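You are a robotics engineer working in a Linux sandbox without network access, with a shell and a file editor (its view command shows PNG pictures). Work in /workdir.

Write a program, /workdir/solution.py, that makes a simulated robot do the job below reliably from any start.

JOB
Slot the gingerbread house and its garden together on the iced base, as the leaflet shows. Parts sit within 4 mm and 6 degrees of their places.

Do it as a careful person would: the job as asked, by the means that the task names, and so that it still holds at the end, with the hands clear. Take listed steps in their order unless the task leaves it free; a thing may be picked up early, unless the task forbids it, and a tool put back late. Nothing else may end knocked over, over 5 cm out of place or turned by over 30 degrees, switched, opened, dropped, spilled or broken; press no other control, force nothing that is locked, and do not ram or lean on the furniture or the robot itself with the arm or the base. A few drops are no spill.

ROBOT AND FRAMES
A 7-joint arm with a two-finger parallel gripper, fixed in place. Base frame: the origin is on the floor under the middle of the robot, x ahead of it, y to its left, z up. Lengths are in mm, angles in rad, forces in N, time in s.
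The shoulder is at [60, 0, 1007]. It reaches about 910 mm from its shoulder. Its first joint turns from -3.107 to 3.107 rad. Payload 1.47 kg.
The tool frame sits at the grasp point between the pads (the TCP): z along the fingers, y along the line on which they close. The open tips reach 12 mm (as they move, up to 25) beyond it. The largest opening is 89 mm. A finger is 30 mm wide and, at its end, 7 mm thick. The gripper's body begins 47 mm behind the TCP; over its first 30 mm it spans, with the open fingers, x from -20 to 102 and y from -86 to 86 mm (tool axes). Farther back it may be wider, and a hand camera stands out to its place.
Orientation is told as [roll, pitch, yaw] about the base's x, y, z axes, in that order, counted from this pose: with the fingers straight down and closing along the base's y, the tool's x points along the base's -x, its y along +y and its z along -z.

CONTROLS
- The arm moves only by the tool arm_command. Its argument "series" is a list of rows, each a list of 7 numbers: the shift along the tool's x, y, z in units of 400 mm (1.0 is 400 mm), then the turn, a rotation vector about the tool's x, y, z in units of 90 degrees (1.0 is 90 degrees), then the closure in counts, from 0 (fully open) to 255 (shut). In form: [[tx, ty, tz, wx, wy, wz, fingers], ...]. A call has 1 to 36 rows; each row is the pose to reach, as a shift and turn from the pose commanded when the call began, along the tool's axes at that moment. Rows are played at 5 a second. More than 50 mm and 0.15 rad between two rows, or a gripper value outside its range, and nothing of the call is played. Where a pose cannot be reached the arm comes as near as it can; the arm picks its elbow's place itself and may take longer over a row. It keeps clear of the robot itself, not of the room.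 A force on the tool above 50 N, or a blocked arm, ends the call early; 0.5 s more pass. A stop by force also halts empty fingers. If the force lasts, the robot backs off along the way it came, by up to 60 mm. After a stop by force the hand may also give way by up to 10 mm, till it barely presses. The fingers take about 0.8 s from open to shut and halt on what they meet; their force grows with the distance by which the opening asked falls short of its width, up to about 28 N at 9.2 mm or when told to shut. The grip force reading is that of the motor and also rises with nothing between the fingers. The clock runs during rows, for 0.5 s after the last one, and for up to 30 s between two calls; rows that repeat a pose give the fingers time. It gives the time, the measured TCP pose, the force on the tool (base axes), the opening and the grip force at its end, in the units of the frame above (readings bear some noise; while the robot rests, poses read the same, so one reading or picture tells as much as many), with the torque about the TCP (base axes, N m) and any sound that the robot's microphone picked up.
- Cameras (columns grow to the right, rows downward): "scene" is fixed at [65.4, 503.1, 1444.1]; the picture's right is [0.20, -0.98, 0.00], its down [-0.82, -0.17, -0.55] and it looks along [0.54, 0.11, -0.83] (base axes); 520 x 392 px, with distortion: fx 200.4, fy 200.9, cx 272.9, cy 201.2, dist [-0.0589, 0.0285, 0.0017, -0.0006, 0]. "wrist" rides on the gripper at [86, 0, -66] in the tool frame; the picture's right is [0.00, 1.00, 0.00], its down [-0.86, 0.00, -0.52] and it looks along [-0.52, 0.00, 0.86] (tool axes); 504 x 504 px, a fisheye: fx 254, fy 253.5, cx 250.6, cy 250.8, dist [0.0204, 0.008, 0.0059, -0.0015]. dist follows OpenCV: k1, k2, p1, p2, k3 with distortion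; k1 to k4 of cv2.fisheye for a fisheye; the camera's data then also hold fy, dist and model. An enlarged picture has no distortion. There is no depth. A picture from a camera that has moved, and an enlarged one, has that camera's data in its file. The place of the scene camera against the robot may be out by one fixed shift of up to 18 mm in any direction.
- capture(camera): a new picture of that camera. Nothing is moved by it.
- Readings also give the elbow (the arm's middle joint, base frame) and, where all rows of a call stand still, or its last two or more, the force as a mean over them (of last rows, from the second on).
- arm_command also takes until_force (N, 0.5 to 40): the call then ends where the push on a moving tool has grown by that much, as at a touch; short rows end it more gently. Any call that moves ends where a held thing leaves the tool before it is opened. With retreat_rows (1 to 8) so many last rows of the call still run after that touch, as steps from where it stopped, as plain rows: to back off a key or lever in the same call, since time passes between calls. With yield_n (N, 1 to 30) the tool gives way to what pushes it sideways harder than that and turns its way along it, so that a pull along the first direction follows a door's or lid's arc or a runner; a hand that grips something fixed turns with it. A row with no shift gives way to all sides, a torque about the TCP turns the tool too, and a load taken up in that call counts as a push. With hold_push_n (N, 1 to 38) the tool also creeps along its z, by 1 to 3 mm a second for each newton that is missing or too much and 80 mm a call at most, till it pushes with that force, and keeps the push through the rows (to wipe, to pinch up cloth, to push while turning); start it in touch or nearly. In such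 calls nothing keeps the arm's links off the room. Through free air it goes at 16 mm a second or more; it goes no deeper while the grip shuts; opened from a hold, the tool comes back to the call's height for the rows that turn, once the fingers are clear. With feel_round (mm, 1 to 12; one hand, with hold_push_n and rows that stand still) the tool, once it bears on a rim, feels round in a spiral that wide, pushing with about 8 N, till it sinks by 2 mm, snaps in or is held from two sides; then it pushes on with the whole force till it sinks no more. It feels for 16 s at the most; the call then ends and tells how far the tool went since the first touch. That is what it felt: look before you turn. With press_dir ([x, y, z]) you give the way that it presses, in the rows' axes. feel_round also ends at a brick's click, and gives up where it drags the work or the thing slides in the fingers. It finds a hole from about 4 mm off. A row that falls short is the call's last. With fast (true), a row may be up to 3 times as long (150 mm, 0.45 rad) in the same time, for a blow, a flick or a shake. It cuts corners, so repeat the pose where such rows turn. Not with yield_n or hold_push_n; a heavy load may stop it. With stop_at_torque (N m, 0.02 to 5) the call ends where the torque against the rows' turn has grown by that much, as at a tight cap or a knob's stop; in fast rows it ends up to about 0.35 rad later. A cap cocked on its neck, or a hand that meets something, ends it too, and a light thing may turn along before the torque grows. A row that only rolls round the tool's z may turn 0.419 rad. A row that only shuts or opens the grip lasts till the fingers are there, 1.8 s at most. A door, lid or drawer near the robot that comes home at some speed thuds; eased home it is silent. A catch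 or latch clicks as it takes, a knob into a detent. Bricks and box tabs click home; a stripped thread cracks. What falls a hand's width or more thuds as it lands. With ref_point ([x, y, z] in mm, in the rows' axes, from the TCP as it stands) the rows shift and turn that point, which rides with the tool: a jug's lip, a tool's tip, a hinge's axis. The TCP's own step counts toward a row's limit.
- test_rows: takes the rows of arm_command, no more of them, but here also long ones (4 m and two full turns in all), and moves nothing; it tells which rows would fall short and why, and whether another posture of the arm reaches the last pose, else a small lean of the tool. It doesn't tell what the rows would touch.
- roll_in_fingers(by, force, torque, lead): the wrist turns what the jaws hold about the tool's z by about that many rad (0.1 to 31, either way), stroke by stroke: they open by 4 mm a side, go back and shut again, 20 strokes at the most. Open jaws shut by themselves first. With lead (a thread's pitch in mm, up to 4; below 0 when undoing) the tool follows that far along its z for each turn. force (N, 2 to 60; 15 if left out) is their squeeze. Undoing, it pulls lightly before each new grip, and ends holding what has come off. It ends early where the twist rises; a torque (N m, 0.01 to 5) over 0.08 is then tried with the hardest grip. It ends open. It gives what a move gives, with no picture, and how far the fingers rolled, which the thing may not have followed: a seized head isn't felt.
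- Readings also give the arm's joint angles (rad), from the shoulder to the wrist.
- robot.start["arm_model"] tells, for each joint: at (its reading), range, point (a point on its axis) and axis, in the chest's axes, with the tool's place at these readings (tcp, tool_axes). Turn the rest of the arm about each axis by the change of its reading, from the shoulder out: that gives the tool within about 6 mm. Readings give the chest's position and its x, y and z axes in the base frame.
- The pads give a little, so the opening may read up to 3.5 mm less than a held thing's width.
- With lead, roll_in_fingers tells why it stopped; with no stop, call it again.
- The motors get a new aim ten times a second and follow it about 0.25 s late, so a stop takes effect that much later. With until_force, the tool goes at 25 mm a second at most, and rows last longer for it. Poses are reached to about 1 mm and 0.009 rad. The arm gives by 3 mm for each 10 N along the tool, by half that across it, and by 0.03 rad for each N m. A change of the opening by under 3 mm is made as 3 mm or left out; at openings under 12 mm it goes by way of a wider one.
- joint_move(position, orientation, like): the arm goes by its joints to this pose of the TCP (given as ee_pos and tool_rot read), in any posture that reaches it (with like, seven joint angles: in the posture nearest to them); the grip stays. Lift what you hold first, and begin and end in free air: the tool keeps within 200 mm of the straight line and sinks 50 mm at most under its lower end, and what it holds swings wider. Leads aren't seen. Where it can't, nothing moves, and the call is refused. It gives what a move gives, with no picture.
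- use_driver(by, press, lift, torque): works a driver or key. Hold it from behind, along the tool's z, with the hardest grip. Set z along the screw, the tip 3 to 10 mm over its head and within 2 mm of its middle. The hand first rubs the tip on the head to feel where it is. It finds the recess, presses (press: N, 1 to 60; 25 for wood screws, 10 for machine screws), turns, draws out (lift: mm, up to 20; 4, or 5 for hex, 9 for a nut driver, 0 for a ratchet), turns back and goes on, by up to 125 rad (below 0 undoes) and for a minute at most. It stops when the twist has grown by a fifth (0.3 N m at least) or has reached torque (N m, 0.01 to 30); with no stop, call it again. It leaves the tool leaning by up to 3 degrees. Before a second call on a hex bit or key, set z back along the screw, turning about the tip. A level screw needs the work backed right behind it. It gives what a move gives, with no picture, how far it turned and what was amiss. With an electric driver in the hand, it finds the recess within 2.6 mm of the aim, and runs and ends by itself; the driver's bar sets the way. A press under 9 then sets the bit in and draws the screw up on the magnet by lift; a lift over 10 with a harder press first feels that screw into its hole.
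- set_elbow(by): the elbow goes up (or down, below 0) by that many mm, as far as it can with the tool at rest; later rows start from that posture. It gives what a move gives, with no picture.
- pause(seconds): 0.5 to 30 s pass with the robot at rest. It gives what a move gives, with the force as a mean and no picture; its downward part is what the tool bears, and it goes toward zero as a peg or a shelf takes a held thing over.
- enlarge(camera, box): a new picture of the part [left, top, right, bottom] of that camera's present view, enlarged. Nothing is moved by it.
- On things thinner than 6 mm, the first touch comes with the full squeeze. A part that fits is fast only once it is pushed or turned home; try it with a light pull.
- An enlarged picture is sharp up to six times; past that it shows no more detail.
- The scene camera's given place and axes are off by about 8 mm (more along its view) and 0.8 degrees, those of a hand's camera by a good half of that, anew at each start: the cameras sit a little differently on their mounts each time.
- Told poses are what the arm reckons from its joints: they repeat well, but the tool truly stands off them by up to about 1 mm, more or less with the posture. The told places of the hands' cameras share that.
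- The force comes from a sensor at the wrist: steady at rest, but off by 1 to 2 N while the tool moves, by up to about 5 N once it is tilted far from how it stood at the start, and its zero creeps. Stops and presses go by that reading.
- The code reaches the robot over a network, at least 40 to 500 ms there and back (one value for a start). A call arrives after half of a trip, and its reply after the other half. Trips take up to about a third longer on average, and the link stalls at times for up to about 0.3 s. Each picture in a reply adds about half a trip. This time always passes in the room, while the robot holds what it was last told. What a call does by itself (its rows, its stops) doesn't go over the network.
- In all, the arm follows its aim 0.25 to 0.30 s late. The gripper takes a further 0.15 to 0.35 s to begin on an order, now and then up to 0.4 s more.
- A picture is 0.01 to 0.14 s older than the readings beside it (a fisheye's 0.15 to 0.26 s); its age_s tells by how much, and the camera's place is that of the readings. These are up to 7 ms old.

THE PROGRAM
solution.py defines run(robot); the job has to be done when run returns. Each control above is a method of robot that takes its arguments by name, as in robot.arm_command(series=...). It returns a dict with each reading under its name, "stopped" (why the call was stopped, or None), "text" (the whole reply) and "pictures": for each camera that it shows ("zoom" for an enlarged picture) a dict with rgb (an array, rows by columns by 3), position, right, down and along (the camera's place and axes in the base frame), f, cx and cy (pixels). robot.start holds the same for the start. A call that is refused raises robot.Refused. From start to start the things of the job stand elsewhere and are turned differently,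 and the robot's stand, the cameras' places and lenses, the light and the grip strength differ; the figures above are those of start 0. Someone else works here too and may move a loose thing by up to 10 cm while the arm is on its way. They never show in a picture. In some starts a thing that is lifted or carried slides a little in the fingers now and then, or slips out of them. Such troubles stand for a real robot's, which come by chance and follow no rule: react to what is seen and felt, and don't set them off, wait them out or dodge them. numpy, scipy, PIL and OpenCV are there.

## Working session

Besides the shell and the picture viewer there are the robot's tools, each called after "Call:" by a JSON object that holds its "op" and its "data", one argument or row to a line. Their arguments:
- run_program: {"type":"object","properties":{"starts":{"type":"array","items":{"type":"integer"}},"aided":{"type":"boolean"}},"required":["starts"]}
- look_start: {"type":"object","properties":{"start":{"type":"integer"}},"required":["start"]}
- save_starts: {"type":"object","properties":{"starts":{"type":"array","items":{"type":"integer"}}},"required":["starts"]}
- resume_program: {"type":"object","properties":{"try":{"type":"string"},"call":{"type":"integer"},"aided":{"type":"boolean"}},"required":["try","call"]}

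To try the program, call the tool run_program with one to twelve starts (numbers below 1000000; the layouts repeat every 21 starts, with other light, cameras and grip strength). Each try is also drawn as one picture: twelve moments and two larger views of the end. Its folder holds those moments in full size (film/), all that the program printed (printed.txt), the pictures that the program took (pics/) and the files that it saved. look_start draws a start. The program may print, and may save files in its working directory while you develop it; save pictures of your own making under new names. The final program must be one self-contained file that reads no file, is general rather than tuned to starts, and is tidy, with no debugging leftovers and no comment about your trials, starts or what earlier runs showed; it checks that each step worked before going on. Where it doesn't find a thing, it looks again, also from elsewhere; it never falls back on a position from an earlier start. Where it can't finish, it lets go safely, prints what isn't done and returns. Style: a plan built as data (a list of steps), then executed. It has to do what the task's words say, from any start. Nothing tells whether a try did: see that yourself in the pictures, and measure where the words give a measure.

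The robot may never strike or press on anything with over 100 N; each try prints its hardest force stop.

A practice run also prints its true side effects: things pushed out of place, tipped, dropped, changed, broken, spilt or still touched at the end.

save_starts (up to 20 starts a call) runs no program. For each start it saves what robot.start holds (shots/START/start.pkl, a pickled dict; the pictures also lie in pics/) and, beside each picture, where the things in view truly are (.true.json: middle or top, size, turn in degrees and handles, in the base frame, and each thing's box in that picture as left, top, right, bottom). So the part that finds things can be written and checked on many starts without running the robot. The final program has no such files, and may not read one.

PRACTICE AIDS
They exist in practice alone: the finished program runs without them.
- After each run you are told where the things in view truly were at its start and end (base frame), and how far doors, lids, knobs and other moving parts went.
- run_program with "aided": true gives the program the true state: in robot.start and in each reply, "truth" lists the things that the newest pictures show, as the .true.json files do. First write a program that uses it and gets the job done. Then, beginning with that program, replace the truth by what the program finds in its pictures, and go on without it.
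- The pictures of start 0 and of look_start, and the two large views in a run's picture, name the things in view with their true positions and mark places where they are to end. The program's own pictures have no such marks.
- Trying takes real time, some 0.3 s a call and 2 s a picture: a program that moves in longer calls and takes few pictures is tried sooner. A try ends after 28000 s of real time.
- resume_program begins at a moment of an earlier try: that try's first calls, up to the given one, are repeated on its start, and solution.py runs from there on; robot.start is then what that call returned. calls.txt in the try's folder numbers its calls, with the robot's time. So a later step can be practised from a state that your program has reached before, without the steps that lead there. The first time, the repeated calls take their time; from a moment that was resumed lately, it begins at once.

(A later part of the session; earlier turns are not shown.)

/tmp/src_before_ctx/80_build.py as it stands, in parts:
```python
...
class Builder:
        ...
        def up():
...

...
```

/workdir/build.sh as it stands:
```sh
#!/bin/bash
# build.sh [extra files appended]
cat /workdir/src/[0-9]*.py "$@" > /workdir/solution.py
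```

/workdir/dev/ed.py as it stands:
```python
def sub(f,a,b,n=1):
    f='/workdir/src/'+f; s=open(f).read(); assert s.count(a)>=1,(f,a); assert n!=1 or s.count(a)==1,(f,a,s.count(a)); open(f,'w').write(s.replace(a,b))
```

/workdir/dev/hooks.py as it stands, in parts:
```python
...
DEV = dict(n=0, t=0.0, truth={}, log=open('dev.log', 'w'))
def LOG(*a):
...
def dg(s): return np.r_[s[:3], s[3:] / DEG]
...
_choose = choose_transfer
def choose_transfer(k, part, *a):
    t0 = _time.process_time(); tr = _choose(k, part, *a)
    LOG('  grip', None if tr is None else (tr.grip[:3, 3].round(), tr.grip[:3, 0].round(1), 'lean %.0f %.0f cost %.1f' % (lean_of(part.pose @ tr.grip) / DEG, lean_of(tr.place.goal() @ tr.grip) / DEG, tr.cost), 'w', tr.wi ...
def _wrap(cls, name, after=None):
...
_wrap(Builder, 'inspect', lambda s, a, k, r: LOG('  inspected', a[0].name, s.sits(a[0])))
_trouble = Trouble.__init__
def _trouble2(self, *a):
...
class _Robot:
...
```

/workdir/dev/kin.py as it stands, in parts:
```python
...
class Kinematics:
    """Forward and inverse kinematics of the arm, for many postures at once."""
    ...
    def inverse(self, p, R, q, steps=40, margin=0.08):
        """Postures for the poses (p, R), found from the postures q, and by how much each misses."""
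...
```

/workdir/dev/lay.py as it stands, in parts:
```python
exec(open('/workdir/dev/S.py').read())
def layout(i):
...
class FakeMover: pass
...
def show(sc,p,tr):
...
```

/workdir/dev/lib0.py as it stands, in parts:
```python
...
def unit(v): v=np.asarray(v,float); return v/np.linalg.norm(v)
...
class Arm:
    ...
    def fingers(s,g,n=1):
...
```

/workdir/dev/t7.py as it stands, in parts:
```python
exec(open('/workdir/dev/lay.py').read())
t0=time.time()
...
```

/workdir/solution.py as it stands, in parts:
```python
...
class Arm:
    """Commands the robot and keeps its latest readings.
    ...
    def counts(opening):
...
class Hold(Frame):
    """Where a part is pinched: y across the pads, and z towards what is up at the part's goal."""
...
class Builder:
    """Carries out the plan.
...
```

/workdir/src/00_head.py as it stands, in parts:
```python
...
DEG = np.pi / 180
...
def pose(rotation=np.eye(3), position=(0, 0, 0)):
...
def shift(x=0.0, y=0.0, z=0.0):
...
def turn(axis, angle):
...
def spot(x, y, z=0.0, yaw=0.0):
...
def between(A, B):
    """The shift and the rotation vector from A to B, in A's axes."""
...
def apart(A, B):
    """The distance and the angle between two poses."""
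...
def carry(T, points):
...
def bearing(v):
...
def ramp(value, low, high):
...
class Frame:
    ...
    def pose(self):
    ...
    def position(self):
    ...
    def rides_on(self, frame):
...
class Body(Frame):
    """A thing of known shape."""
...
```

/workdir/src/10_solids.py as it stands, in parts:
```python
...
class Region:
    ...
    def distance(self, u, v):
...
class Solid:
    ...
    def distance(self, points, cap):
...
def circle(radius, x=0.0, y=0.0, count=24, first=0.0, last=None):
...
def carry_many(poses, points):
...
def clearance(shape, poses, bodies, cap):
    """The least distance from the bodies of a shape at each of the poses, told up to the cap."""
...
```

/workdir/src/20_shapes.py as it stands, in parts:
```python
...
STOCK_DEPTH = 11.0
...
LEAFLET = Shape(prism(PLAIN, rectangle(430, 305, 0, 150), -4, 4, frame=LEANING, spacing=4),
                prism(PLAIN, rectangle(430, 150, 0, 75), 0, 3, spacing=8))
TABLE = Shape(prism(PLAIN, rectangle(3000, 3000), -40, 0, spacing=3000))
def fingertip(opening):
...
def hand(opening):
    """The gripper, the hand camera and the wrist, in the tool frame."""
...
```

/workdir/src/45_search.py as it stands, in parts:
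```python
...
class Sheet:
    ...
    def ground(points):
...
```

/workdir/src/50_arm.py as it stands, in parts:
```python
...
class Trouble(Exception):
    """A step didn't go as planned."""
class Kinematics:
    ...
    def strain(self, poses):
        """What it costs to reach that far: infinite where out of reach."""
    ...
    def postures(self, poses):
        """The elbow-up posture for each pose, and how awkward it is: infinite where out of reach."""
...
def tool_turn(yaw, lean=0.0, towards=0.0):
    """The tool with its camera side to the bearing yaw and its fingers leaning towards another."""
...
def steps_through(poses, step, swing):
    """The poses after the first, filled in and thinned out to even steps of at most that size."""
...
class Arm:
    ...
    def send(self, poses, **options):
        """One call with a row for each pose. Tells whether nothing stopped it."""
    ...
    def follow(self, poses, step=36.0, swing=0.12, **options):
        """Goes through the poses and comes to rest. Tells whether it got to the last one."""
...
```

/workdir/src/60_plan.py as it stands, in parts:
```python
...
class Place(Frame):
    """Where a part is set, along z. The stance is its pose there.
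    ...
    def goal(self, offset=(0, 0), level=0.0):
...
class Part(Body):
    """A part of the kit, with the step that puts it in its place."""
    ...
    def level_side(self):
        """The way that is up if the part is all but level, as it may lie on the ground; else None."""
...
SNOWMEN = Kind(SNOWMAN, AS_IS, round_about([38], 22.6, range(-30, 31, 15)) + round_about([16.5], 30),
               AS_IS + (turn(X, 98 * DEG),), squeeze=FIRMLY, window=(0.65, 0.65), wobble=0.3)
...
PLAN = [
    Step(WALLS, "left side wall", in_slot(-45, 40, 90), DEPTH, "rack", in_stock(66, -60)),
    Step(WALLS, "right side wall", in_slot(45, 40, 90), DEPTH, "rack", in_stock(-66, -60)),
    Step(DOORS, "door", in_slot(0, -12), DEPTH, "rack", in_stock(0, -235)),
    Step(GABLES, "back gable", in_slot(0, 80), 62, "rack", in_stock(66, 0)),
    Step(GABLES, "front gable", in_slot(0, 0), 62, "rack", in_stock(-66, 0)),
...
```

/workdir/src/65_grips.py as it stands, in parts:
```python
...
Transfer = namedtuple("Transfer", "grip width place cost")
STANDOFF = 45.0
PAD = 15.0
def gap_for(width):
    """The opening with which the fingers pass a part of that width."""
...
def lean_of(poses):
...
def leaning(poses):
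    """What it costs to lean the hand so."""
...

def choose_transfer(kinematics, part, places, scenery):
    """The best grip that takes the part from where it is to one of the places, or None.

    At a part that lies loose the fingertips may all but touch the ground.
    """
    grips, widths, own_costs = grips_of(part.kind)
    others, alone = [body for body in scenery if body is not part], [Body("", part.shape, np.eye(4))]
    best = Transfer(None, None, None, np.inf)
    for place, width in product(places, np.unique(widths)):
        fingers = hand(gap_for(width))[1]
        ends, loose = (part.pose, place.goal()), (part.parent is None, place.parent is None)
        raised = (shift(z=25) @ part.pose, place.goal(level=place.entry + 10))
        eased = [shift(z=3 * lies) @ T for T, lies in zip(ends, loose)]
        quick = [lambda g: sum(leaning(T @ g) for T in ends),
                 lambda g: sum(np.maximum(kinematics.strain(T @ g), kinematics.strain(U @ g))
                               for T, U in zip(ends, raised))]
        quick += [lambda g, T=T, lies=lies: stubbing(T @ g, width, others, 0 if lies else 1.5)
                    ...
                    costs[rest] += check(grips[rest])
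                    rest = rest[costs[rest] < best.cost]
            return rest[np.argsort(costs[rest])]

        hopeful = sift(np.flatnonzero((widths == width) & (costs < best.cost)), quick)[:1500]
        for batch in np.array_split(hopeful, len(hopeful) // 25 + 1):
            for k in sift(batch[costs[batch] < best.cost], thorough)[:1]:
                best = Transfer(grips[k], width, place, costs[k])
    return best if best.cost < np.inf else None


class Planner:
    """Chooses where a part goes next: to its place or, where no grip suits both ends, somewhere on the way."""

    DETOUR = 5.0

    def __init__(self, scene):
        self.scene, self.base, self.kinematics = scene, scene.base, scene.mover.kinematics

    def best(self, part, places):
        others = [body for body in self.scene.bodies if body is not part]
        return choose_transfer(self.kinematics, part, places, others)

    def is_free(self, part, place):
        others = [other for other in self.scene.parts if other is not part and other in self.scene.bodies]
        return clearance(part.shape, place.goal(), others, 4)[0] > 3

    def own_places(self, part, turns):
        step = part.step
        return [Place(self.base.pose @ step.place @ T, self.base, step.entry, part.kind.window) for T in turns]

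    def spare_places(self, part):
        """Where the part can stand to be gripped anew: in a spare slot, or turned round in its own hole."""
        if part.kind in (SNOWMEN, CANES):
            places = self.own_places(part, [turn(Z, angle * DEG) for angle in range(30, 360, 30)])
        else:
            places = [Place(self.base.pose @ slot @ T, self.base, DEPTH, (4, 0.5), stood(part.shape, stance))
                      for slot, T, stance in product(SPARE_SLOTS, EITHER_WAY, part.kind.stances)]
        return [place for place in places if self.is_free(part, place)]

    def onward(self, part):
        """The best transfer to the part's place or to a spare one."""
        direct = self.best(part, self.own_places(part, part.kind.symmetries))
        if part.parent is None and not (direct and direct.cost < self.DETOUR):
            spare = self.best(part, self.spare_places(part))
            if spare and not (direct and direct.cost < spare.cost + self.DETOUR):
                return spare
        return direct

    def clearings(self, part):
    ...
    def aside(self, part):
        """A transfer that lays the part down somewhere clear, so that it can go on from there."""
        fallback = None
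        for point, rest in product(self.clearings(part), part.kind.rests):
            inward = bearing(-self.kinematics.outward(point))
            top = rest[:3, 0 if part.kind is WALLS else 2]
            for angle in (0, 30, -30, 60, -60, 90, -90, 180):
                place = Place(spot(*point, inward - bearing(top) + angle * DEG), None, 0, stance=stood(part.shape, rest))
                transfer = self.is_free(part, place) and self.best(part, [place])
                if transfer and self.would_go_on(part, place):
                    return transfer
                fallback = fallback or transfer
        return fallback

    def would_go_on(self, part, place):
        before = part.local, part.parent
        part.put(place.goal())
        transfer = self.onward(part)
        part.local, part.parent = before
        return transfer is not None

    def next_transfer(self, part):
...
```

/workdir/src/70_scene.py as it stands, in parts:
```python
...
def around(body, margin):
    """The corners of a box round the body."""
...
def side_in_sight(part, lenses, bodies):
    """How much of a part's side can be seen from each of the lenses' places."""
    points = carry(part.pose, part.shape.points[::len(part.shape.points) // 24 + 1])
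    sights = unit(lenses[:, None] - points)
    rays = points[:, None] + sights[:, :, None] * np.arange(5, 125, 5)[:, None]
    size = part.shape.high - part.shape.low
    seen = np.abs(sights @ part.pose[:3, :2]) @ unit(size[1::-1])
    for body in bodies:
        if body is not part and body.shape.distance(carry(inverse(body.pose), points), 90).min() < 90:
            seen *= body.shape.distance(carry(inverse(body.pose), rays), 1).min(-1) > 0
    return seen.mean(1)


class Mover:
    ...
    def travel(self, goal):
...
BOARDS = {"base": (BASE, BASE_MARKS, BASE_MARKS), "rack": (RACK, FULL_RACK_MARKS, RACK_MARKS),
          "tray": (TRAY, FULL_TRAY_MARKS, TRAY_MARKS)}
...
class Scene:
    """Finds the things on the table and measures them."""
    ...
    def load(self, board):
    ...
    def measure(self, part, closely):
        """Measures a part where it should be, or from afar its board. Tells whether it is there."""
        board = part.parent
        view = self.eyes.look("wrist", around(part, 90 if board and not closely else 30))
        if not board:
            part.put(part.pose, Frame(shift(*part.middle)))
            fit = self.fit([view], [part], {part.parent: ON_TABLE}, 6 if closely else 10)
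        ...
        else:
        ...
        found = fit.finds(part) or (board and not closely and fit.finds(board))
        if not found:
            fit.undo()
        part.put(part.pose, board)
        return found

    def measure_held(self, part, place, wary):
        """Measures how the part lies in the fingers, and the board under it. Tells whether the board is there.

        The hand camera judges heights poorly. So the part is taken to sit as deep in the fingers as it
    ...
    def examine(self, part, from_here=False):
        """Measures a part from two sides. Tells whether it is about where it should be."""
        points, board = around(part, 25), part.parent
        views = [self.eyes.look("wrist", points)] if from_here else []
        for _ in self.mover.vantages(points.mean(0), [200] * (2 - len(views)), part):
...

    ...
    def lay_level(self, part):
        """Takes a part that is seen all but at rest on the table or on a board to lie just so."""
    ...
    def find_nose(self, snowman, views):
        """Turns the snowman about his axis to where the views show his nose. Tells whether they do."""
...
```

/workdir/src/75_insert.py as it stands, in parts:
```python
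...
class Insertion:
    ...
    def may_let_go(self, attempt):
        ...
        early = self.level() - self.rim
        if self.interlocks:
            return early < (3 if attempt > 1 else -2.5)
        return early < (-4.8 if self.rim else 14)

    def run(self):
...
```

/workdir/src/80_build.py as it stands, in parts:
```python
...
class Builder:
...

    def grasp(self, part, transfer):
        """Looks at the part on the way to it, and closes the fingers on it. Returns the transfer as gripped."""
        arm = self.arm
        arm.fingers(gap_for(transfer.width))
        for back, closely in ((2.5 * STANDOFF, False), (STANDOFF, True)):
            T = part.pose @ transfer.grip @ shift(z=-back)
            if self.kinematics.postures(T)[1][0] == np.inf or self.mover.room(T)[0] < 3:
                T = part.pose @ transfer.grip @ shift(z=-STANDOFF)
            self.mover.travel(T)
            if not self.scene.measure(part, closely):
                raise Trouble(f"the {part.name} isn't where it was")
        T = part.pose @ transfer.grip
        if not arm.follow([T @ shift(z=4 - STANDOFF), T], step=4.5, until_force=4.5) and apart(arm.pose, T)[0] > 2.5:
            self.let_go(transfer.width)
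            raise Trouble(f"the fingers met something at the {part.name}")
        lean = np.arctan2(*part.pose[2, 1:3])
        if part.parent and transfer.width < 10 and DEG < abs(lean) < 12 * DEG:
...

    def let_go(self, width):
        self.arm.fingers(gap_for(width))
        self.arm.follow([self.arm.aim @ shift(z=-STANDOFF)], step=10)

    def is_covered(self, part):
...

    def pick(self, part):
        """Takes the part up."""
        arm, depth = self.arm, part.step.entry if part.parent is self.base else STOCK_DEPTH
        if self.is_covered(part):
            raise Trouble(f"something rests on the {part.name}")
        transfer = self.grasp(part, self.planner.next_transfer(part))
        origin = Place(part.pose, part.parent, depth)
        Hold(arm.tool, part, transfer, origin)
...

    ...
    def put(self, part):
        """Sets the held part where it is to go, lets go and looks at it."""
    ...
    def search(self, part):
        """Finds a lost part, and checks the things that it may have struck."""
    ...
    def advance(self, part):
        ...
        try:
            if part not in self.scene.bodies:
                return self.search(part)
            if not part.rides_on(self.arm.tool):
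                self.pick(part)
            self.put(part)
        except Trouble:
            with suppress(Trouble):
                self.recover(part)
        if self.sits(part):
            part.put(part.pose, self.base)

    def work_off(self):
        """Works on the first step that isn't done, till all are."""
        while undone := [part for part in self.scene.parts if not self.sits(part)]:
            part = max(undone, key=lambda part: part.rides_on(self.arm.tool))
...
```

View /workdir/v/a.png

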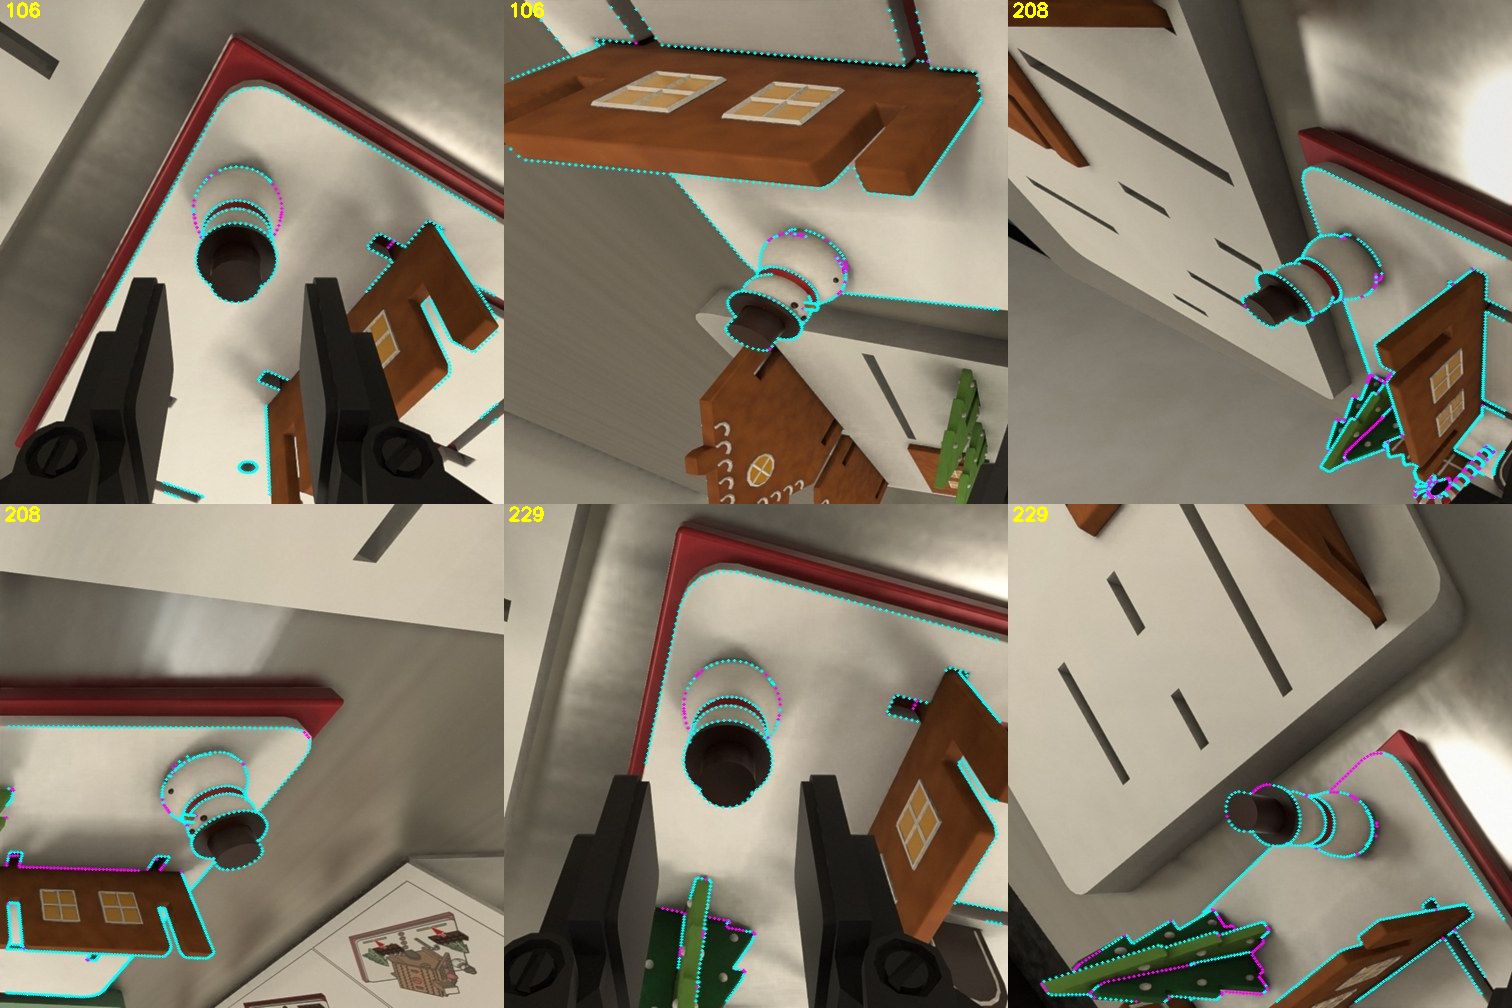

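```bash
cd /workdir && cp -r src /tmp/src_before_036 && cat > /tmp/e1.py <<'EOF'
import sys
sys.path.insert(0,'/workdir/dev')
from ed import sub

# --- snowman from the front
sub('70_scene.py', '''    """How much of a part's side can be seen from each of the lenses' places."""''',
 '''    """How much of a part's side, or of the snowman's face, can be seen from each of the lenses' places."""''')
sub('70_scene.py', '''    size = part.shape.high - part.shape.low
    seen = np.abs(sights @ part.pose[:3, :2]) @ unit(size[1::-1])
''', '''    size, facing = part.shape.high - part.shape.low, sights @ part.pose[:3, :2]
    seen = -2 * facing[..., 1] if part.kind is SNOWMEN else np.abs(facing) @ unit(size[1::-1])
''')
sub('70_scene.py', '''        """Measures a part from two sides. Tells whether it is about where it should be."""
        points, board = around(part, 25), part.parent
''', '''        """Tells whether a part is about where it should be, and measures it."""
        if part.kind is not SNOWMEN:
            return bool(self.look_round(part, from_here))
        for _ in range(3):
            views = self.look_round(part)
            if not views:
                return False
            before = part.pose
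            if not self.find_nose(part, views):
                part.local = part.local @ turn(Z, 120 * DEG)
            if apart(before, part.pose)[1] < 25 * DEG:
                break
        return True

    def look_round(self, part, from_here=False):
        """Measures a part from two sides. Returns the views, if they show it."""
        points, board = around(part, 25), part.parent
''')
sub('70_scene.py', '''        if not found:
            return False
        if not board:
            self.lay_level(part)
        if part.kind is SNOWMEN:
            self.find_nose(part, views)
        return True
''', '''        if found and not board:
            self.lay_level(part)
        return views if found else []
''')

# --- gables
sub('75_insert.py', '''        if self.interlocks:
            return early < (3 if attempt > 1 else -2.5)
        return early < (-4.8 if self.rim else 14)
''', '''        if self.interlocks and attempt > 4:
            return early < 3
        return early < (-4.8 if self.rim else 14)
''')
sub('80_build.py', '''        others = [other for other in self.scene.parts if other is not part and other in self.scene.bodies]
        return part.parent is self.base and clearance(part.shape, shift(z=20) @ part.pose, others, 1)[0] < -2
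''', '''        """Tells whether a part of a later step is in place over this one."""
        later = [other for other in self.scene.parts[self.scene.parts.index(part) + 1:] if other.parent is self.base]
        return part.parent is self.base and clearance(part.shape, shift(z=20) @ part.pose, later, 1)[0] < -2
''')

# --- planner
sub('65_grips.py', '''def choose_transfer(kinematics, part, places, scenery):
    """The best grip that takes the part from where it is to one of the places, or None.
''', '''def choose_transfer(kinematics, part, places, scenery, limit):
    """The best grip, under a limit of cost, that takes the part from where it is to one of the places, or None.
''')
sub('65_grips.py', "    best = Transfer(None, None, None, np.inf)\n", "    best = Transfer(None, None, None, limit)\n")
sub('65_grips.py', "    return best if best.cost < np.inf else None\n", "    return best if best.place else None\n")
sub('65_grips.py', '''    DETOUR = 5.0
''', '''    EASY, AWKWARD, TIPS_APART = 3.0, 30.0, 16
''')
sub('65_grips.py', '''    def best(self, part, places):
        others = [body for body in self.scene.bodies if body is not part]
        return choose_transfer(self.kinematics, part, places, others)
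''', '''    def best(self, part, places, limit=np.inf):
        return choose_transfer(self.kinematics, part, places, self.scene.bodies, limit)

    def best_from(self, T, part, places, limit=np.inf):
        """The best transfer if the part lay loose at another pose."""
        before = part.local, part.parent
        part.put(T)
        transfer = self.best(part, places, limit)
        part.local, part.parent = before
        return transfer
''')
sub('65_grips.py', '''    def own_places(self, part, turns):
        step = part.step
        return [Place(self.base.pose @ step.place @ T, self.base, step.entry, part.kind.window) for T in turns]
''', '''    def own_places(self, part, turns=None):
        step, kind = part.step, part.kind
        return [Place(self.base.pose @ step.place @ T, self.base, step.entry, kind.window) for T in turns or kind.symmetries]
''')
sub('65_grips.py', '''            places = self.own_places(part, [turn(Z, angle * DEG) for angle in range(30, 360, 30)])
''', '''            angles = sorted([*range(-150, 0, 30), *range(30, 181, 30)], key=abs)
            places = self.own_places(part, [turn(Z, angle * DEG) for angle in angles])
''')
sub('65_grips.py', '''        """The best transfer to the part's place or to a spare one."""
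        direct = self.best(part, self.own_places(part, part.kind.symmetries))
        if part.parent is None and not (direct and direct.cost < self.DETOUR):
            spare = self.best(part, self.spare_places(part))
            if spare and not (direct and direct.cost < spare.cost + self.DETOUR):
                return spare
        return direct
''', '''        """The transfer to the part's place, or the one to a spare place if the two legs cost less."""
        own = self.own_places(part)
        best = self.best(part, own)
        least = best.cost if best else np.inf
        for k, place in enumerate(self.spare_places(part) if part.parent is None else []):
            first = self.best(part, [place], least - self.EASY)
            if first:
                second = self.best_from(place.goal() @ part.kind.settles, part, own, least - first.cost)
                total = first.cost + (second.cost if second else self.AWKWARD + k)
                if total < least:
                    best, least = first, total
        return best
''')
sub('65_grips.py', "                if transfer and self.would_go_on(part, place):\n", "                if transfer and self.would_go_on(part, place.goal()):\n")
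a = open('/workdir/src/65_grips.py').read()
a = a[:a.index("    def would_go_on(")] + '''    def would_go_on(self, part, T):
        return self.best_from(T, part, self.own_places(part) + self.spare_places(part)) is not None

    def slide(self, part):
        """How to slide a part that lies flat, under the fingertips, to where it can be gripped; or None."""
        if part.parent or part.level_side() is None or part.kind is SNOWMEN:
            return None
        middle, points = shift(*part.middle), carry(part.pose, part.shape.points)
        floor = points[:, 2].min()
        things = [body for body in self.scene.bodies if body is not part and around(body, 0)[:, 2].max() > floor + 3]
        shifts = np.r_[[(0, 0)], *(circle(radius, count=16) for radius in (12, 24, 40, 65, 100))]
        moves = np.array([(x, y, degrees) for x, y in shifts for degrees in range(-45, 46, 15)])
        goals = np.array([middle @ spot(x, y, 0, degrees * DEG) @ inverse(middle) @ part.pose for x, y, degrees in moves])
        middles = carry_many(goals, part.shape.centre[None])[:, 0]
        under = (middles * (1, 1, 0) + (floor - 2) * Z)[:, None] + np.c_[circle(15, count=6), np.zeros(6)]
        borne = np.any([body.shape.distance(carry(inverse(body.pose), under), 9).max(1) < 4.5
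                        for body in [self.scene.table, *self.scene.boards.values()]], 0)
        reach = np.linalg.norm(middles[:, :2] - self.kinematics.points[1, :2], axis=1)
        costs = (np.hypot(moves[:, 0], moves[:, 1]) / 10 + np.abs(moves[:, 2]) / 12 + 20 * ramp(reach, 620, 820)
                 - clearance(part.shape, goals, things, 20) + np.where(borne & moves.any(1), 0, np.inf))
        room, found = min(clearance(part.shape, part.pose, things, 1)[0], 1) - 0.8, []
        for k in np.argsort(costs)[:min(150, np.isfinite(costs).sum())]:
            way = np.array(steps_through([part.pose @ shift(*part.shape.centre), goals[k] @ shift(*part.shape.centre)],
                                         8, 0.1)) @ shift(*-part.shape.centre)
            grip = self.press(part, way) if clearance(part.shape, way, things, 1).min() > room else None
            if grip is not None:
                found.append(Transfer(grip, self.TIPS_APART, Place(goals[k], None, 0), costs[k]))
                if self.would_go_on(part, goals[k]):
                    return found[-1]
                if len(found) == 12:
                    break
        return found[0] if found else None

    def press(self, part, way):
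        """The tool's pose on a flat part, with the fingertips on it, from which it can follow a way; or None."""
        top = carry(part.pose, part.shape.points)[:, 2].max()
        spots = [part.middle + part.pose[:3, :3] @ (x, 0, z) for x, z in product((-30, -15, 0, 15, 30), repeat=2)]
        spots = [point for point in spots if np.array_equal(point, part.middle) or part.shape.distance(
            carry(inverse(part.pose), point + np.c_[circle(12, count=6), np.zeros(6)])).max() < 0]
        poses = np.array([shift(x, y, top) @ tool_turn(yaw * DEG) @ turn(Y, lean * DEG)
                          @ shift(np.sign(lean) * PAD, 0, -fingertip(self.TIPS_APART))
                          for x, y, _ in spots for yaw in range(0, 360, 15) for lean in (0, 20, -20, 40, -40)])
        grips, others = inverse(part.pose) @ poses, [body for body in self.scene.bodies if body is not part]
        costs = leaning(poses) + np.linalg.norm(poses[:, :2, 3] - part.middle[:2], axis=1) / 30
        costs += np.maximum(self.kinematics.strain(shift(z=25) @ poses), self.kinematics.strain(way[-1] @ grips))
        for k in np.argsort(costs)[:min(200, np.isfinite(costs).sum())]:
            path = np.r_[[poses[k] @ shift(z=-STANDOFF), poses[k]], way[::-1] @ grips[k]]
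            if all(clearance(hand(self.TIPS_APART)[1], T, others, 4)[0] > 3.5 for T in path):
                if self.kinematics.postures(path[1:3])[1].max() < 6:
                    return grips[k]
        return None
'''
open('/workdir/src/65_grips.py','w').write(a + "\n\n")

# --- builder
sub('80_build.py', '''    def grasp(self, part, transfer):
        """Looks at the part on the way to it, and closes the fingers on it. Returns the transfer as gripped."""
        arm = self.arm
        arm.fingers(gap_for(transfer.width))
        for back, closely in ((2.5 * STANDOFF, False), (STANDOFF, True)):
            T = part.pose @ transfer.grip @ shift(z=-back)
            if self.kinematics.postures(T)[1][0] == np.inf or self.mover.room(T)[0] < 3:
                T = part.pose @ transfer.grip @ shift(z=-STANDOFF)
            self.mover.travel(T)
            if not self.scene.measure(part, closely):
                raise Trouble(f"the {part.name} isn't where it was")
        T = part.pose @ transfer.grip
        if not arm.follow([T @ shift(z=4 - STANDOFF), T], step=4.5, until_force=4.5) and apart(arm.pose, T)[0] > 2.5:
            self.let_go(transfer.width)
            raise Trouble(f"the fingers met something at the {part.name}")
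''', '''    def approach(self, part, grip, opening):
        """Looks at the part on the way to it, and brings the fingers to it."""
        arm = self.arm
        arm.fingers(opening)
        for back, closely in ((2.5 * STANDOFF, False), (STANDOFF, True)):
            T = part.pose @ grip @ shift(z=-back)
            if self.kinematics.postures(T)[1][0] == np.inf or self.mover.room(T)[0] < 3:
                T = part.pose @ grip @ shift(z=-STANDOFF)
            self.mover.travel(T)
            if not self.scene.measure(part, closely):
                raise Trouble(f"the {part.name} isn't where it was")
        T, gently = part.pose @ grip, 0 if part.parent else 7
        if arm.follow([T @ shift(z=4 - STANDOFF), T @ shift(z=-gently)], step=4.5, until_force=4.5) and gently:
            arm.follow([T], step=1.2, until_force=3)
        if apart(arm.pose, T)[0] > 2.5:
            self.back_off()
            raise Trouble(f"the fingers met something at the {part.name}")

    def slide(self, part, transfer):
        """Presses the fingertips on a flat part and draws it over the ground."""
        arm = self.arm
        self.approach(part, transfer.grip, transfer.width)
        move = transfer.place.pose @ inverse(part.pose)
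        way = steps_through([arm.aim, shift(z=-move[2, 3]) @ move @ arm.aim], 2.5, 0.03)
        held = inverse(arm.pose) @ part.pose
        for rows in [[arm.aim] * 8] + [way[k:k + 30] for k in range(0, len(way), 30)]:
            height = shift(z=arm.aim[2, 3] - rows[0][2, 3])
            if not arm.send([height @ T for T in rows], hold_push_n=4, press_dir=(-Z @ arm.aim[:3, :3]).tolist()):
                break
        there = arm.pose @ held
        part.put(shift(z=part.position[2] - there[2, 3]) @ there)
        self.back_off()
        if not self.scene.examine(part):
            raise Trouble(f"the {part.name} didn't slide along")

    def grasp(self, part, transfer):
        """Closes the fingers on the part. Returns the transfer as gripped."""
        arm = self.arm
        self.approach(part, transfer.grip, gap_for(transfer.width))
''')
sub('80_build.py', '''    def let_go(self, width):
        self.arm.fingers(gap_for(width))
        self.arm.follow([self.arm.aim @ shift(z=-STANDOFF)], step=10)
''', '''    def back_off(self):
        self.arm.follow([self.arm.aim @ shift(z=-STANDOFF)], step=10)

    def let_go(self, width):
        self.arm.fingers(gap_for(width))
        self.back_off()
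''')
sub('80_build.py', '''    def pick(self, part):
        """Takes the part up."""
        arm, depth = self.arm, part.step.entry if part.parent is self.base else STOCK_DEPTH
        if self.is_covered(part):
            raise Trouble(f"something rests on the {part.name}")
        transfer = self.grasp(part, self.planner.next_transfer(part))
''', '''    def pick(self, part, transfer):
        """Takes the part up."""
        arm, depth = self.arm, part.step.entry if part.parent is self.base else STOCK_DEPTH
        transfer = self.grasp(part, transfer)
''')
sub('80_build.py', '''            if part not in self.scene.bodies:
                return self.search(part)
            if not part.rides_on(self.arm.tool):
                self.pick(part)
            self.put(part)
''', '''            if part not in self.scene.bodies:
                self.search(part)
            elif part.rides_on(self.arm.tool):
                self.put(part)
            elif self.is_covered(part):
                raise Trouble(f"something rests on the {part.name}")
            elif transfer := self.planner.onward(part) or self.planner.aside(part):
                self.pick(part, transfer)
                self.put(part)
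            elif transfer := self.planner.slide(part):
                self.slide(part, transfer)
            else:
                raise Trouble(f"no grip suits the {part.name}")
''')
EOF
python3 /tmp/e1.py && python3 - <<'EOF'
s=open('/workdir/dev/hooks.py').read()
s=s.replace("_trouble = Trouble.__init__","_wrap(Planner, 'slide', lambda s, a, k, r: LOG('  SLIDE plan', r and (dg(between(a[0].pose, r.place.pose)).round(), 'lean %.0f' % (lean_of(a[0].pose @ r.grip) / DEG))))\n_wrap(Builder, 'slide', lambda s, a, k, r: LOG('  SLID, off goal', dg(between(a[1].place.pose, a[0].pose)).round(1)))\n_wrap(Arm, 'send', lambda s, a, k, r: k.get('hold_push_n') and LOG('  pushed', r, len(a[0]), s.pose[:3, 3], s.wrench[0]))\n_trouble = Trouble.__init__")
s=s.replace("t0 = _time.process_time(); tr = _choose(k, part, *a)\n    LOG('  grip',","t0 = _time.process_time(); tr = _choose(k, part, *a)\n    LOG('  grip',")
open('/workdir/dev/hooks.py','w').write(s)
EOF
cat dev/lay.py | head -50; cat dev/t16.py | head -30; cat dev/mkresume.py; tail -5 src/65_grips.py; head -8 src/70_scene.py
```

```text
exec(open('/workdir/dev/S.py').read())
def layout(i):
    st=pickle.load(open(f'/workdir/shots/{i}/start.pkl','rb'))
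    t=json.load(open(f'/workdir/shots/{i}/pics/000_scene.true.json'))['things']
    g=lambda n:[x for x in t if x['name']==n]
    b=g('iced house base')[0]; base=Body('base',BASE,spot(*b['centre'][:2],761,b['yaw']*DEG))
    G=g('gingerbread gable'); rack=Body('rack',RACK,spot(*np.mean([x['centre'][:2] for x in G],0),760,G[0]['yaw']*DEG))
    G=g('gingerbread roof panel'); tray=Body('tray',TRAY,spot(*np.mean([x['centre'][:2] for x in G],0),760,G[0]['yaw']*DEG))
    return st,dict(base=base,rack=rack,tray=tray,table=Body('table',TABLE,shift(z=740)))

class FakeMover: pass
def fake_scene(i):
    st,B=layout(i); sc=Scene.__new__(Scene); sc.mover=FakeMover(); sc.mover.kinematics=Kinematics(st)
    sc.table=B['table']; sc.base=B['base']; sc.boards={k:B[k] for k in ('base','rack','tray')}
    sc.parts=[Part(s,s.stock,B[s.board]) if s.board else Part(s,B['tray'].pose@spot(170,-100,-20,1)) for s in PLAN]
    sc.bodies=list(B.values())+sc.parts
    return sc
def show(sc,p,tr):
    if tr is None: return 'NONE r=%.0f'%np.hypot(*(p.middle[:2]-[60,0]))
    to=carry(inverse(sc.base.pose),tr.place.position).round()
    return '%s w%.0f x%s lean %.0f %.0f cost %.1f r=%.0f to %s %s'%(tr.grip[:3,3].round(),tr.width,tr.grip[:3,0].round(1),lean_of(p.pose@tr.grip)/DEG,lean_of(tr.place.goal()@tr.grip)/DEG,tr.cost,np.hypot(*(p.middle[:2]-[60,0])),to,'' if tr.place.parent else 'LAY')
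exec(open('/workdir/dev/S.py').read())
class M: pass
def offline_scene(l):
    B=lbodies(l); sc=Scene.__new__(Scene); sc.table=B['table']; sc.base=B['base']; sc.boards={k:B[k] for k in ('base','rack','tray')}
    sc.leaflet=B.get('leaflet'); steps={s.label:s for s in PLAN}
    sc.bodies=[Part(steps[n],b.pose) if n in steps else b for n,b in B.items()]
    return sc
if __name__=='__main__':
  for run,t0,t1,pt in (('016_start0',64.9,78.8,(830,76)),('016_start2',55.5,67.9,(734,108)),('016_start4',53.8,65.3,(582,-416)),('016_start5',53,65,(558,-380)),('020_start8',57.1,68.9,(602,-100)),('025_start0',62,76.2,(830,76))):
    L=[l for l in looks(run) if t0+.5<l['t']<=t1+.1]
    sc=offline_scene(L[0]); p=Part(PLAN[5],np.eye(4)); views=[lview(l) for l in L]
    t=time.time(); r=sc.recognise(p,np.r_[pt,768.],views); print(run,len(L),r,p.position,p.pose[:3,2],'%.1fs'%(time.time()-t))
"""mkresume.py RUN t [RUN t ...]: writes dev/_state.py with the believed state at the first look after time t; prints the call to resume from"""
exec(open('/workdir/dev/S.py').read())
import base64
run,t=sys.argv[1],float(sys.argv[2])
start=run.split('start')[1]
if os.path.exists(f'/workdir/runs/{run}/states.pkl'):
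    S=min(pickle.load(open(f'/workdir/runs/{run}/states.pkl','rb')),key=lambda s:abs(s['t']-t))
else:
    L=looks(run); k=max(k for k,l in enumerate(L) if l['t']<=t+0.05)
    s0=pickle.load(open(f'/workdir/shots/{start}/start.pkl','rb'))
    cams={l['cam']:(l['camlocal'],l['gains']) for l in L[:k+2]}
    calls=[l.split() for l in open(f'/workdir/runs/{run}/calls.txt')]
    S=dict(t=t,bodies=L[k+1]['bodies'],cams=cams,start={k:s0[k] for k in ('arm_model','chest axes','chest position')},call=max(int(c[0]) for c in calls if float(c[1])<=t+0.05))
open('/workdir/dev/_state.py','w').write('import pickle, base64\nSTATE = pickle.loads(base64.b64decode(%r))\n'%base64.b64encode(pickle.dumps(S)))
print('resume at call',S['call'],'t',S['t'])
                if self.kinematics.postures(path[1:3])[1].max() < 6:
                    return grips[k]
        return None


# ---------------------------------------------------------------------------------------------
# Looking, and getting about
# ---------------------------------------------------------------------------------------------

class Eyes:
    """Takes the pictures."""

    def __init__(self, robot, arm):
```

```bash
cd /workdir && ./build.sh && head -12 dev/S.py && cat > dev/t40.py <<'EOF'
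exec(open('/workdir/dev/lay.py').read())
def state_scene(run,t):
    S=min(pickle.load(open(f'/workdir/runs/{run}/states.pkl','rb')),key=lambda s:abs(s['t']-t))
    sc=Scene.__new__(Scene); sc.mover=FakeMover(); sc.mover.kinematics=Kinematics(S['start'])
    sc.table=Body('table',TABLE,np.eye(4)); sc.boards={n:Body(n,s,np.eye(4)) for n,(s,*_) in BOARDS.items()}; sc.base=sc.boards['base']
    sc.leaflet=Body('leaflet',LEAFLET,np.eye(4)); sc.parts=[Part(s,np.eye(4)) for s in PLAN]; sc.bodies=[]
    named={b.name:b for b in sc.parts+list(sc.boards.values())+[sc.table,sc.leaflet]}
    for n,T,p in S['bodies']: named[n].put(T)
    for n,T,p in S['bodies']: named[n].put(T,named.get(p)); sc.bodies.append(named[n])
    return sc
if __name__=='__main__':
  for run,t,k in (('035_start4',263.6,1),('035_start0',1170,13),('035_start0',1228.9,13),('035_start0',1297.6,13)):
    S=[s for s in pickle.load(open(f'/workdir/runs/{run}/states.pkl','rb')) if abs(s['t']-t)<8]
    sc=state_scene(run,S[0]['t'] if len(S)==1 or k!=1 else S[0]['t']); p=sc.parts[k]; P=Planner(sc); print(run,t,[round(s['t']) for s in S],p in sc.bodies)
    t0=time.time(); tr=P.onward(p); print(' onward',show(sc,p,tr),tr and bearing((inverse(sc.base.pose@p.step.place)@tr.place.pose)[:,0])/DEG,'%.1fs'%(time.time()-t0))
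    if not tr:
        t0=time.time(); tr=P.aside(p); print(' aside',show(sc,p,tr),'%.1fs'%(time.time()-t0))
        t0=time.time(); tr=P.slide(p); print(' slide',show(sc,p,tr),tr and between(p.pose,tr.place.pose).round(2),'%.1fs'%(time.time()-t0))
EOF
python3 dev/t40.py
```

```text
"""offline helpers on top of the sources"""
import glob,sys,os,json,pickle,time
for _f in sorted(glob.glob('/workdir/src/[0-9]*.py')): exec(compile(open(_f).read(),_f,'exec'),globals())
sys.path.insert(0,'/workdir')
from mont import mont
np.set_printoptions(precision=2,suppress=True,linewidth=200)
def loadpic(f):
    d=json.load(open(f[:-4]+'.json'))
    for k in ('position','right','down','along','dist'):
        if k in d: d[k]=np.array(d[k],float)
    d['rgb']=cv2.imread(f)[...,::-1].copy(); d['file']=f; return d
def loadrun(r,kind=''):
035_start4 263.6 [264, 264] True
 onward NONE r=692 None 2.9sTraceback (most recent call last):
  File "/workdir/dev/t40.py", line 17, in <module>
    t0=time.time(); tr=P.aside(p); print(' aside',show(sc,p,tr),'%.1fs'%(time.time()-t0))
                                                  ~~~~^^^^^^^^^
  File "<string>", line 20, in show
AttributeError: 'numpy.bool' object has no attribute 'place'. Did you mean: 'trace'?
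```

```bash
cd /workdir && python3 - <<'EOF'
import sys
sys.path.insert(0,'/workdir/dev')
from ed import sub
sub('65_grips.py', "transfer = self.is_free(part, place) and self.best(part, [place])", "transfer = self.best(part, [place]) if self.is_free(part, place) else None")
EOF
python3 dev/t40.py
```

```text
035_start4 263.6 [264, 264] True
 onward NONE r=692 None 3.1s
 aside NONE r=692 0.9s
 slide [ 0. 28. 31.] w16 x[-0.1  0.   1. ] lean 0 0 cost -9.4 r=692 to [-324.  122.    2.] LAY [ 34.36  -0.   -20.48   0.     0.     0.  ] 9.7s
035_start0 1170 [1170] True
 onward [  0. -25.  45.] w8 x[0.  0.7 0.7] lean 45 45 cost 16.8 r=569 to [-34. -58.  -9.]  149.99999999999986 14.0s
035_start0 1228.9 [1229] True
 onward [ 5.  0. 81.] w8 x[-1.  0.  0.] lean 6 0 cost 10.0 r=508 to [-34. -58.  -9.]  1.1499955873847693e-13 28.3s
035_start0 1297.6 [1298] True
 onward [-7.  0. 78.] w8 x[1.  0.  0.2] lean 3 10 cost 8.7 r=505 to [-34. -58.  -9.]  60.000000000000234 42.9s
```

```bash
cd /workdir && cat > dev/drops.py <<'EOF'

# ---- bench: lets each part go once on its way ----
DEV.update(limit=6500, dropped=set(), drop_steps=range(17), drop_span=(2.5, 6.5), seed=0)
_pick = Builder.pick
def _pick2(self, part, transfer):
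    k = self.scene.parts.index(part)
    DEV['arm_drop'] = k if k in DEV['drop_steps'] and k not in DEV['dropped'] else None
    _pick(self, part, transfer)
Builder.pick = _pick2
_hold = Hold.__init__
def _hold2(self, *a):
    _hold(self, *a); k = DEV.get('arm_drop')
    if k is not None:
        rng = np.random.default_rng([k, DEV['seed'], int(abs(DEV['B'].arm.robot.start['chest position'][2] * 10 + DEV['B'].base.position[0] // 5))])
        DEV['drop_at'] = DEV['t'] + rng.uniform(*DEV['drop_span']); DEV['dropped'].add(k); DEV['arm_drop'] = None
Hold.__init__ = _hold2
_getattr = _Robot.__getattr__
def _getattr2(s, name):
    g = _getattr(s, name)
    if name != 'arm_command': return g
    def h(**k):
        rows, arm = k['series'], DEV['B'].arm
        if DEV.get('drop_at') is None: return g(**k)
        j = max(int((DEV['drop_at'] - DEV['t']) / 0.2) - 2, 0)
        if j >= len(rows): return g(**k)
        DEV['drop_at'] = None
        if not arm.holds or k.get('until_force'): return g(**k)
        g(series=rows[:j] + [r[:6] + [Arm.counts(arm.opening + 8)] for r in (rows + rows[-1:] * 5)[j:j + 5]])
        r = dict(g(series=[[0] * 6 + [arm.closure]] * 2)); r['stopped'] = 'INJECTED drop'
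        return r
    return h
_Robot.__getattr__ = _getattr2
EOF
./build.sh dev/hooks.py dev/drops.py && python3 -c "import ast;ast.parse(open('solution.py').read())"
```

```text
(no output)
```

Call:
{"op": "run_program", "data": {
  "starts": [4,6],
  "aided": true
}}

```text
start 4: the program ran to its end; ended at 3181 s after 1663 calls; force stops 0; side effects: none; picture: runs/036_start4/film.png
truly, at the start (base frame, mm): iced house base middle [526.0, 57.0, 750.0], turned -92.0 degrees; gingerbread side wall middle [665.0, 431.0, 780.0], turned -92.0 degrees; gingerbread gable middle [725.0, 430.0, 803.0], turned -92.0 degrees; dark tree half middle [606.0, 467.0, 782.0], turned -92.0 degrees; light tree half middle [603.0, 333.0, 787.0], turned -92.0 degrees; gingerbread fence middle [545.0, 434.0, 767.0], turned -92.0 degrees; gingerbread roof panel middle [588.0, -176.0, 772.0], turned -90.0 degrees; candy cane middle [475.0, -154.0, 782.0], turned -90.0 degrees; gingerbread side wall middle [662.0, 299.0, 780.0], turned -92.0 degrees; gingerbread gable middle [722.0, 298.0, 803.0], turned -92.0 degrees; dark tree half middle [605.0, 401.0, 782.0], turned -92.0 degrees; light tree half middle [601.0, 267.0, 787.0], turned -92.0 degrees; gingerbread fence middle [542.0, 303.0, 767.0], turned -92.0 degrees; gingerbread roof panel middle [588.0, -304.0, 772.0], turned -90.0 degrees; candy cane middle [475.0, -214.0, 782.0], turned -90.0 degrees; chocolate door middle [489.0, 370.0, 773.0], turned -92.0 degrees
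truly, at the end (base frame, mm): iced house base middle [525.0, 57.0, 750.0], turned -92.0 degrees; gingerbread side wall middle [564.0, 11.0, 783.0], turned -2.0 degrees; gingerbread gable middle [698.0, 415.0, 803.0], turned -98.0 degrees; dark tree half middle [487.0, -44.0, 785.0], turned -92.0 degrees; light tree half middle [544.0, 106.0, 764.0], turned -47.0 degrees; gingerbread fence middle [429.0, -18.0, 770.0], turned -91.0 degrees; gingerbread roof panel middle [588.0, -176.0, 772.0], turned -90.0 degrees; candy cane middle [467.0, 104.0, 784.0], turned 88.0 degrees; gingerbread side wall middle [383.0, 148.0, 749.0], turned 88.0 degrees; gingerbread gable middle [679.0, 285.0, 803.0], turned -98.0 degrees; dark tree half middle [493.0, 160.0, 785.0], turned -91.0 degrees; light tree half middle [488.0, -44.0, 790.0], turned -1.0 degrees; gingerbread fence middle [433.0, 138.0, 770.0], turned -92.0 degrees; gingerbread roof panel middle [588.0, -304.0, 772.0], turned -90.0 degrees; candy cane middle [467.0, 13.0, 784.0], turned -92.0 degrees; chocolate door middle [463.0, 212.0, 749.0], turned 88.0 degrees
FAILED left side wall
FAILED door
FAILED left light tree half
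Not in place: left side wall, door, back gable, front gable, left roof panel, right roof panel, chimney, left light tree half.

start 6: the program ran to its end; ended at 6501 s after 3298 calls; force stops 0; side effects: gh gable1 broken; gh base broken; gh cane0 is still touched; picture: runs/036_start6/film.png
truly, at the start (base frame, mm): iced house base middle [473.0, 120.0, 750.0], turned 180.0 degrees; gingerbread side wall middle [635.0, 463.0, 780.0], turned -93.0 degrees; gingerbread gable middle [695.0, 460.0, 803.0], turned -93.0 degrees; dark tree half middle [577.0, 500.0, 782.0], turned -93.0 degrees; light tree half middle [570.0, 366.0, 787.0], turned -93.0 degrees; gingerbread fence middle [515.0, 469.0, 767.0], turned -93.0 degrees; gingerbread roof panel middle [519.0, -117.0, 772.0], turned -94.0 degrees; candy cane middle [408.0, -87.0, 782.0], turned -94.0 degrees; gingerbread side wall middle [628.0, 331.0, 780.0], turned -93.0 degrees; gingerbread gable middle [688.0, 328.0, 803.0], turned -93.0 degrees; dark tree half middle [574.0, 434.0, 782.0], turned -93.0 degrees; light tree half middle [566.0, 300.0, 787.0], turned -93.0 degrees; gingerbread fence middle [508.0, 338.0, 767.0], turned -93.0 degrees; gingerbread roof panel middle [510.0, -245.0, 772.0], turned -94.0 degrees; candy cane middle [404.0, -147.0, 782.0], turned -94.0 degrees; chocolate door middle [457.0, 407.0, 773.0], turned -93.0 degrees
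truly, at the end (base frame, mm): iced house base middle [458.0, 76.0, 750.0], turned 173.0 degrees; gingerbread side wall middle [398.0, 237.0, 754.0], turned -97.0 degrees; gingerbread gable middle [700.0, 479.0, 803.0], turned -96.0 degrees; dark tree half middle [355.0, 118.0, 762.0], turned -2.0 degrees; light tree half middle [609.0, 369.0, 763.0], turned -126.0 degrees; gingerbread fence middle [520.0, 497.0, 767.0], turned -96.0 degrees; gingerbread roof panel middle [520.0, -126.0, 772.0], turned -96.0 degrees; candy cane middle [508.0, 132.0, 794.0], turned 37.0 degrees; gingerbread side wall middle [539.0, 67.0, 789.0], turned -159.0 degrees; gingerbread gable middle [609.0, 68.0, 779.0], turned -159.0 degrees; dark tree half middle [670.0, 63.0, 743.0], turned -30.0 degrees; light tree half middle [565.0, 326.0, 787.0], turned -96.0 degrees; gingerbread fence middle [508.0, 366.0, 767.0], turned -96.0 degrees; gingerbread roof panel middle [507.0, -254.0, 772.0], turned -96.0 degrees; candy cane middle [404.0, -153.0, 782.0], turned -96.0 degrees; chocolate door middle [459.0, 91.0, 776.0], turned 173.0 degrees
FAILED left side wall
FAILED right side wall
FAILED snowman
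FAILED left dark tree half
FAILED right dark tree half
TIME UP
```

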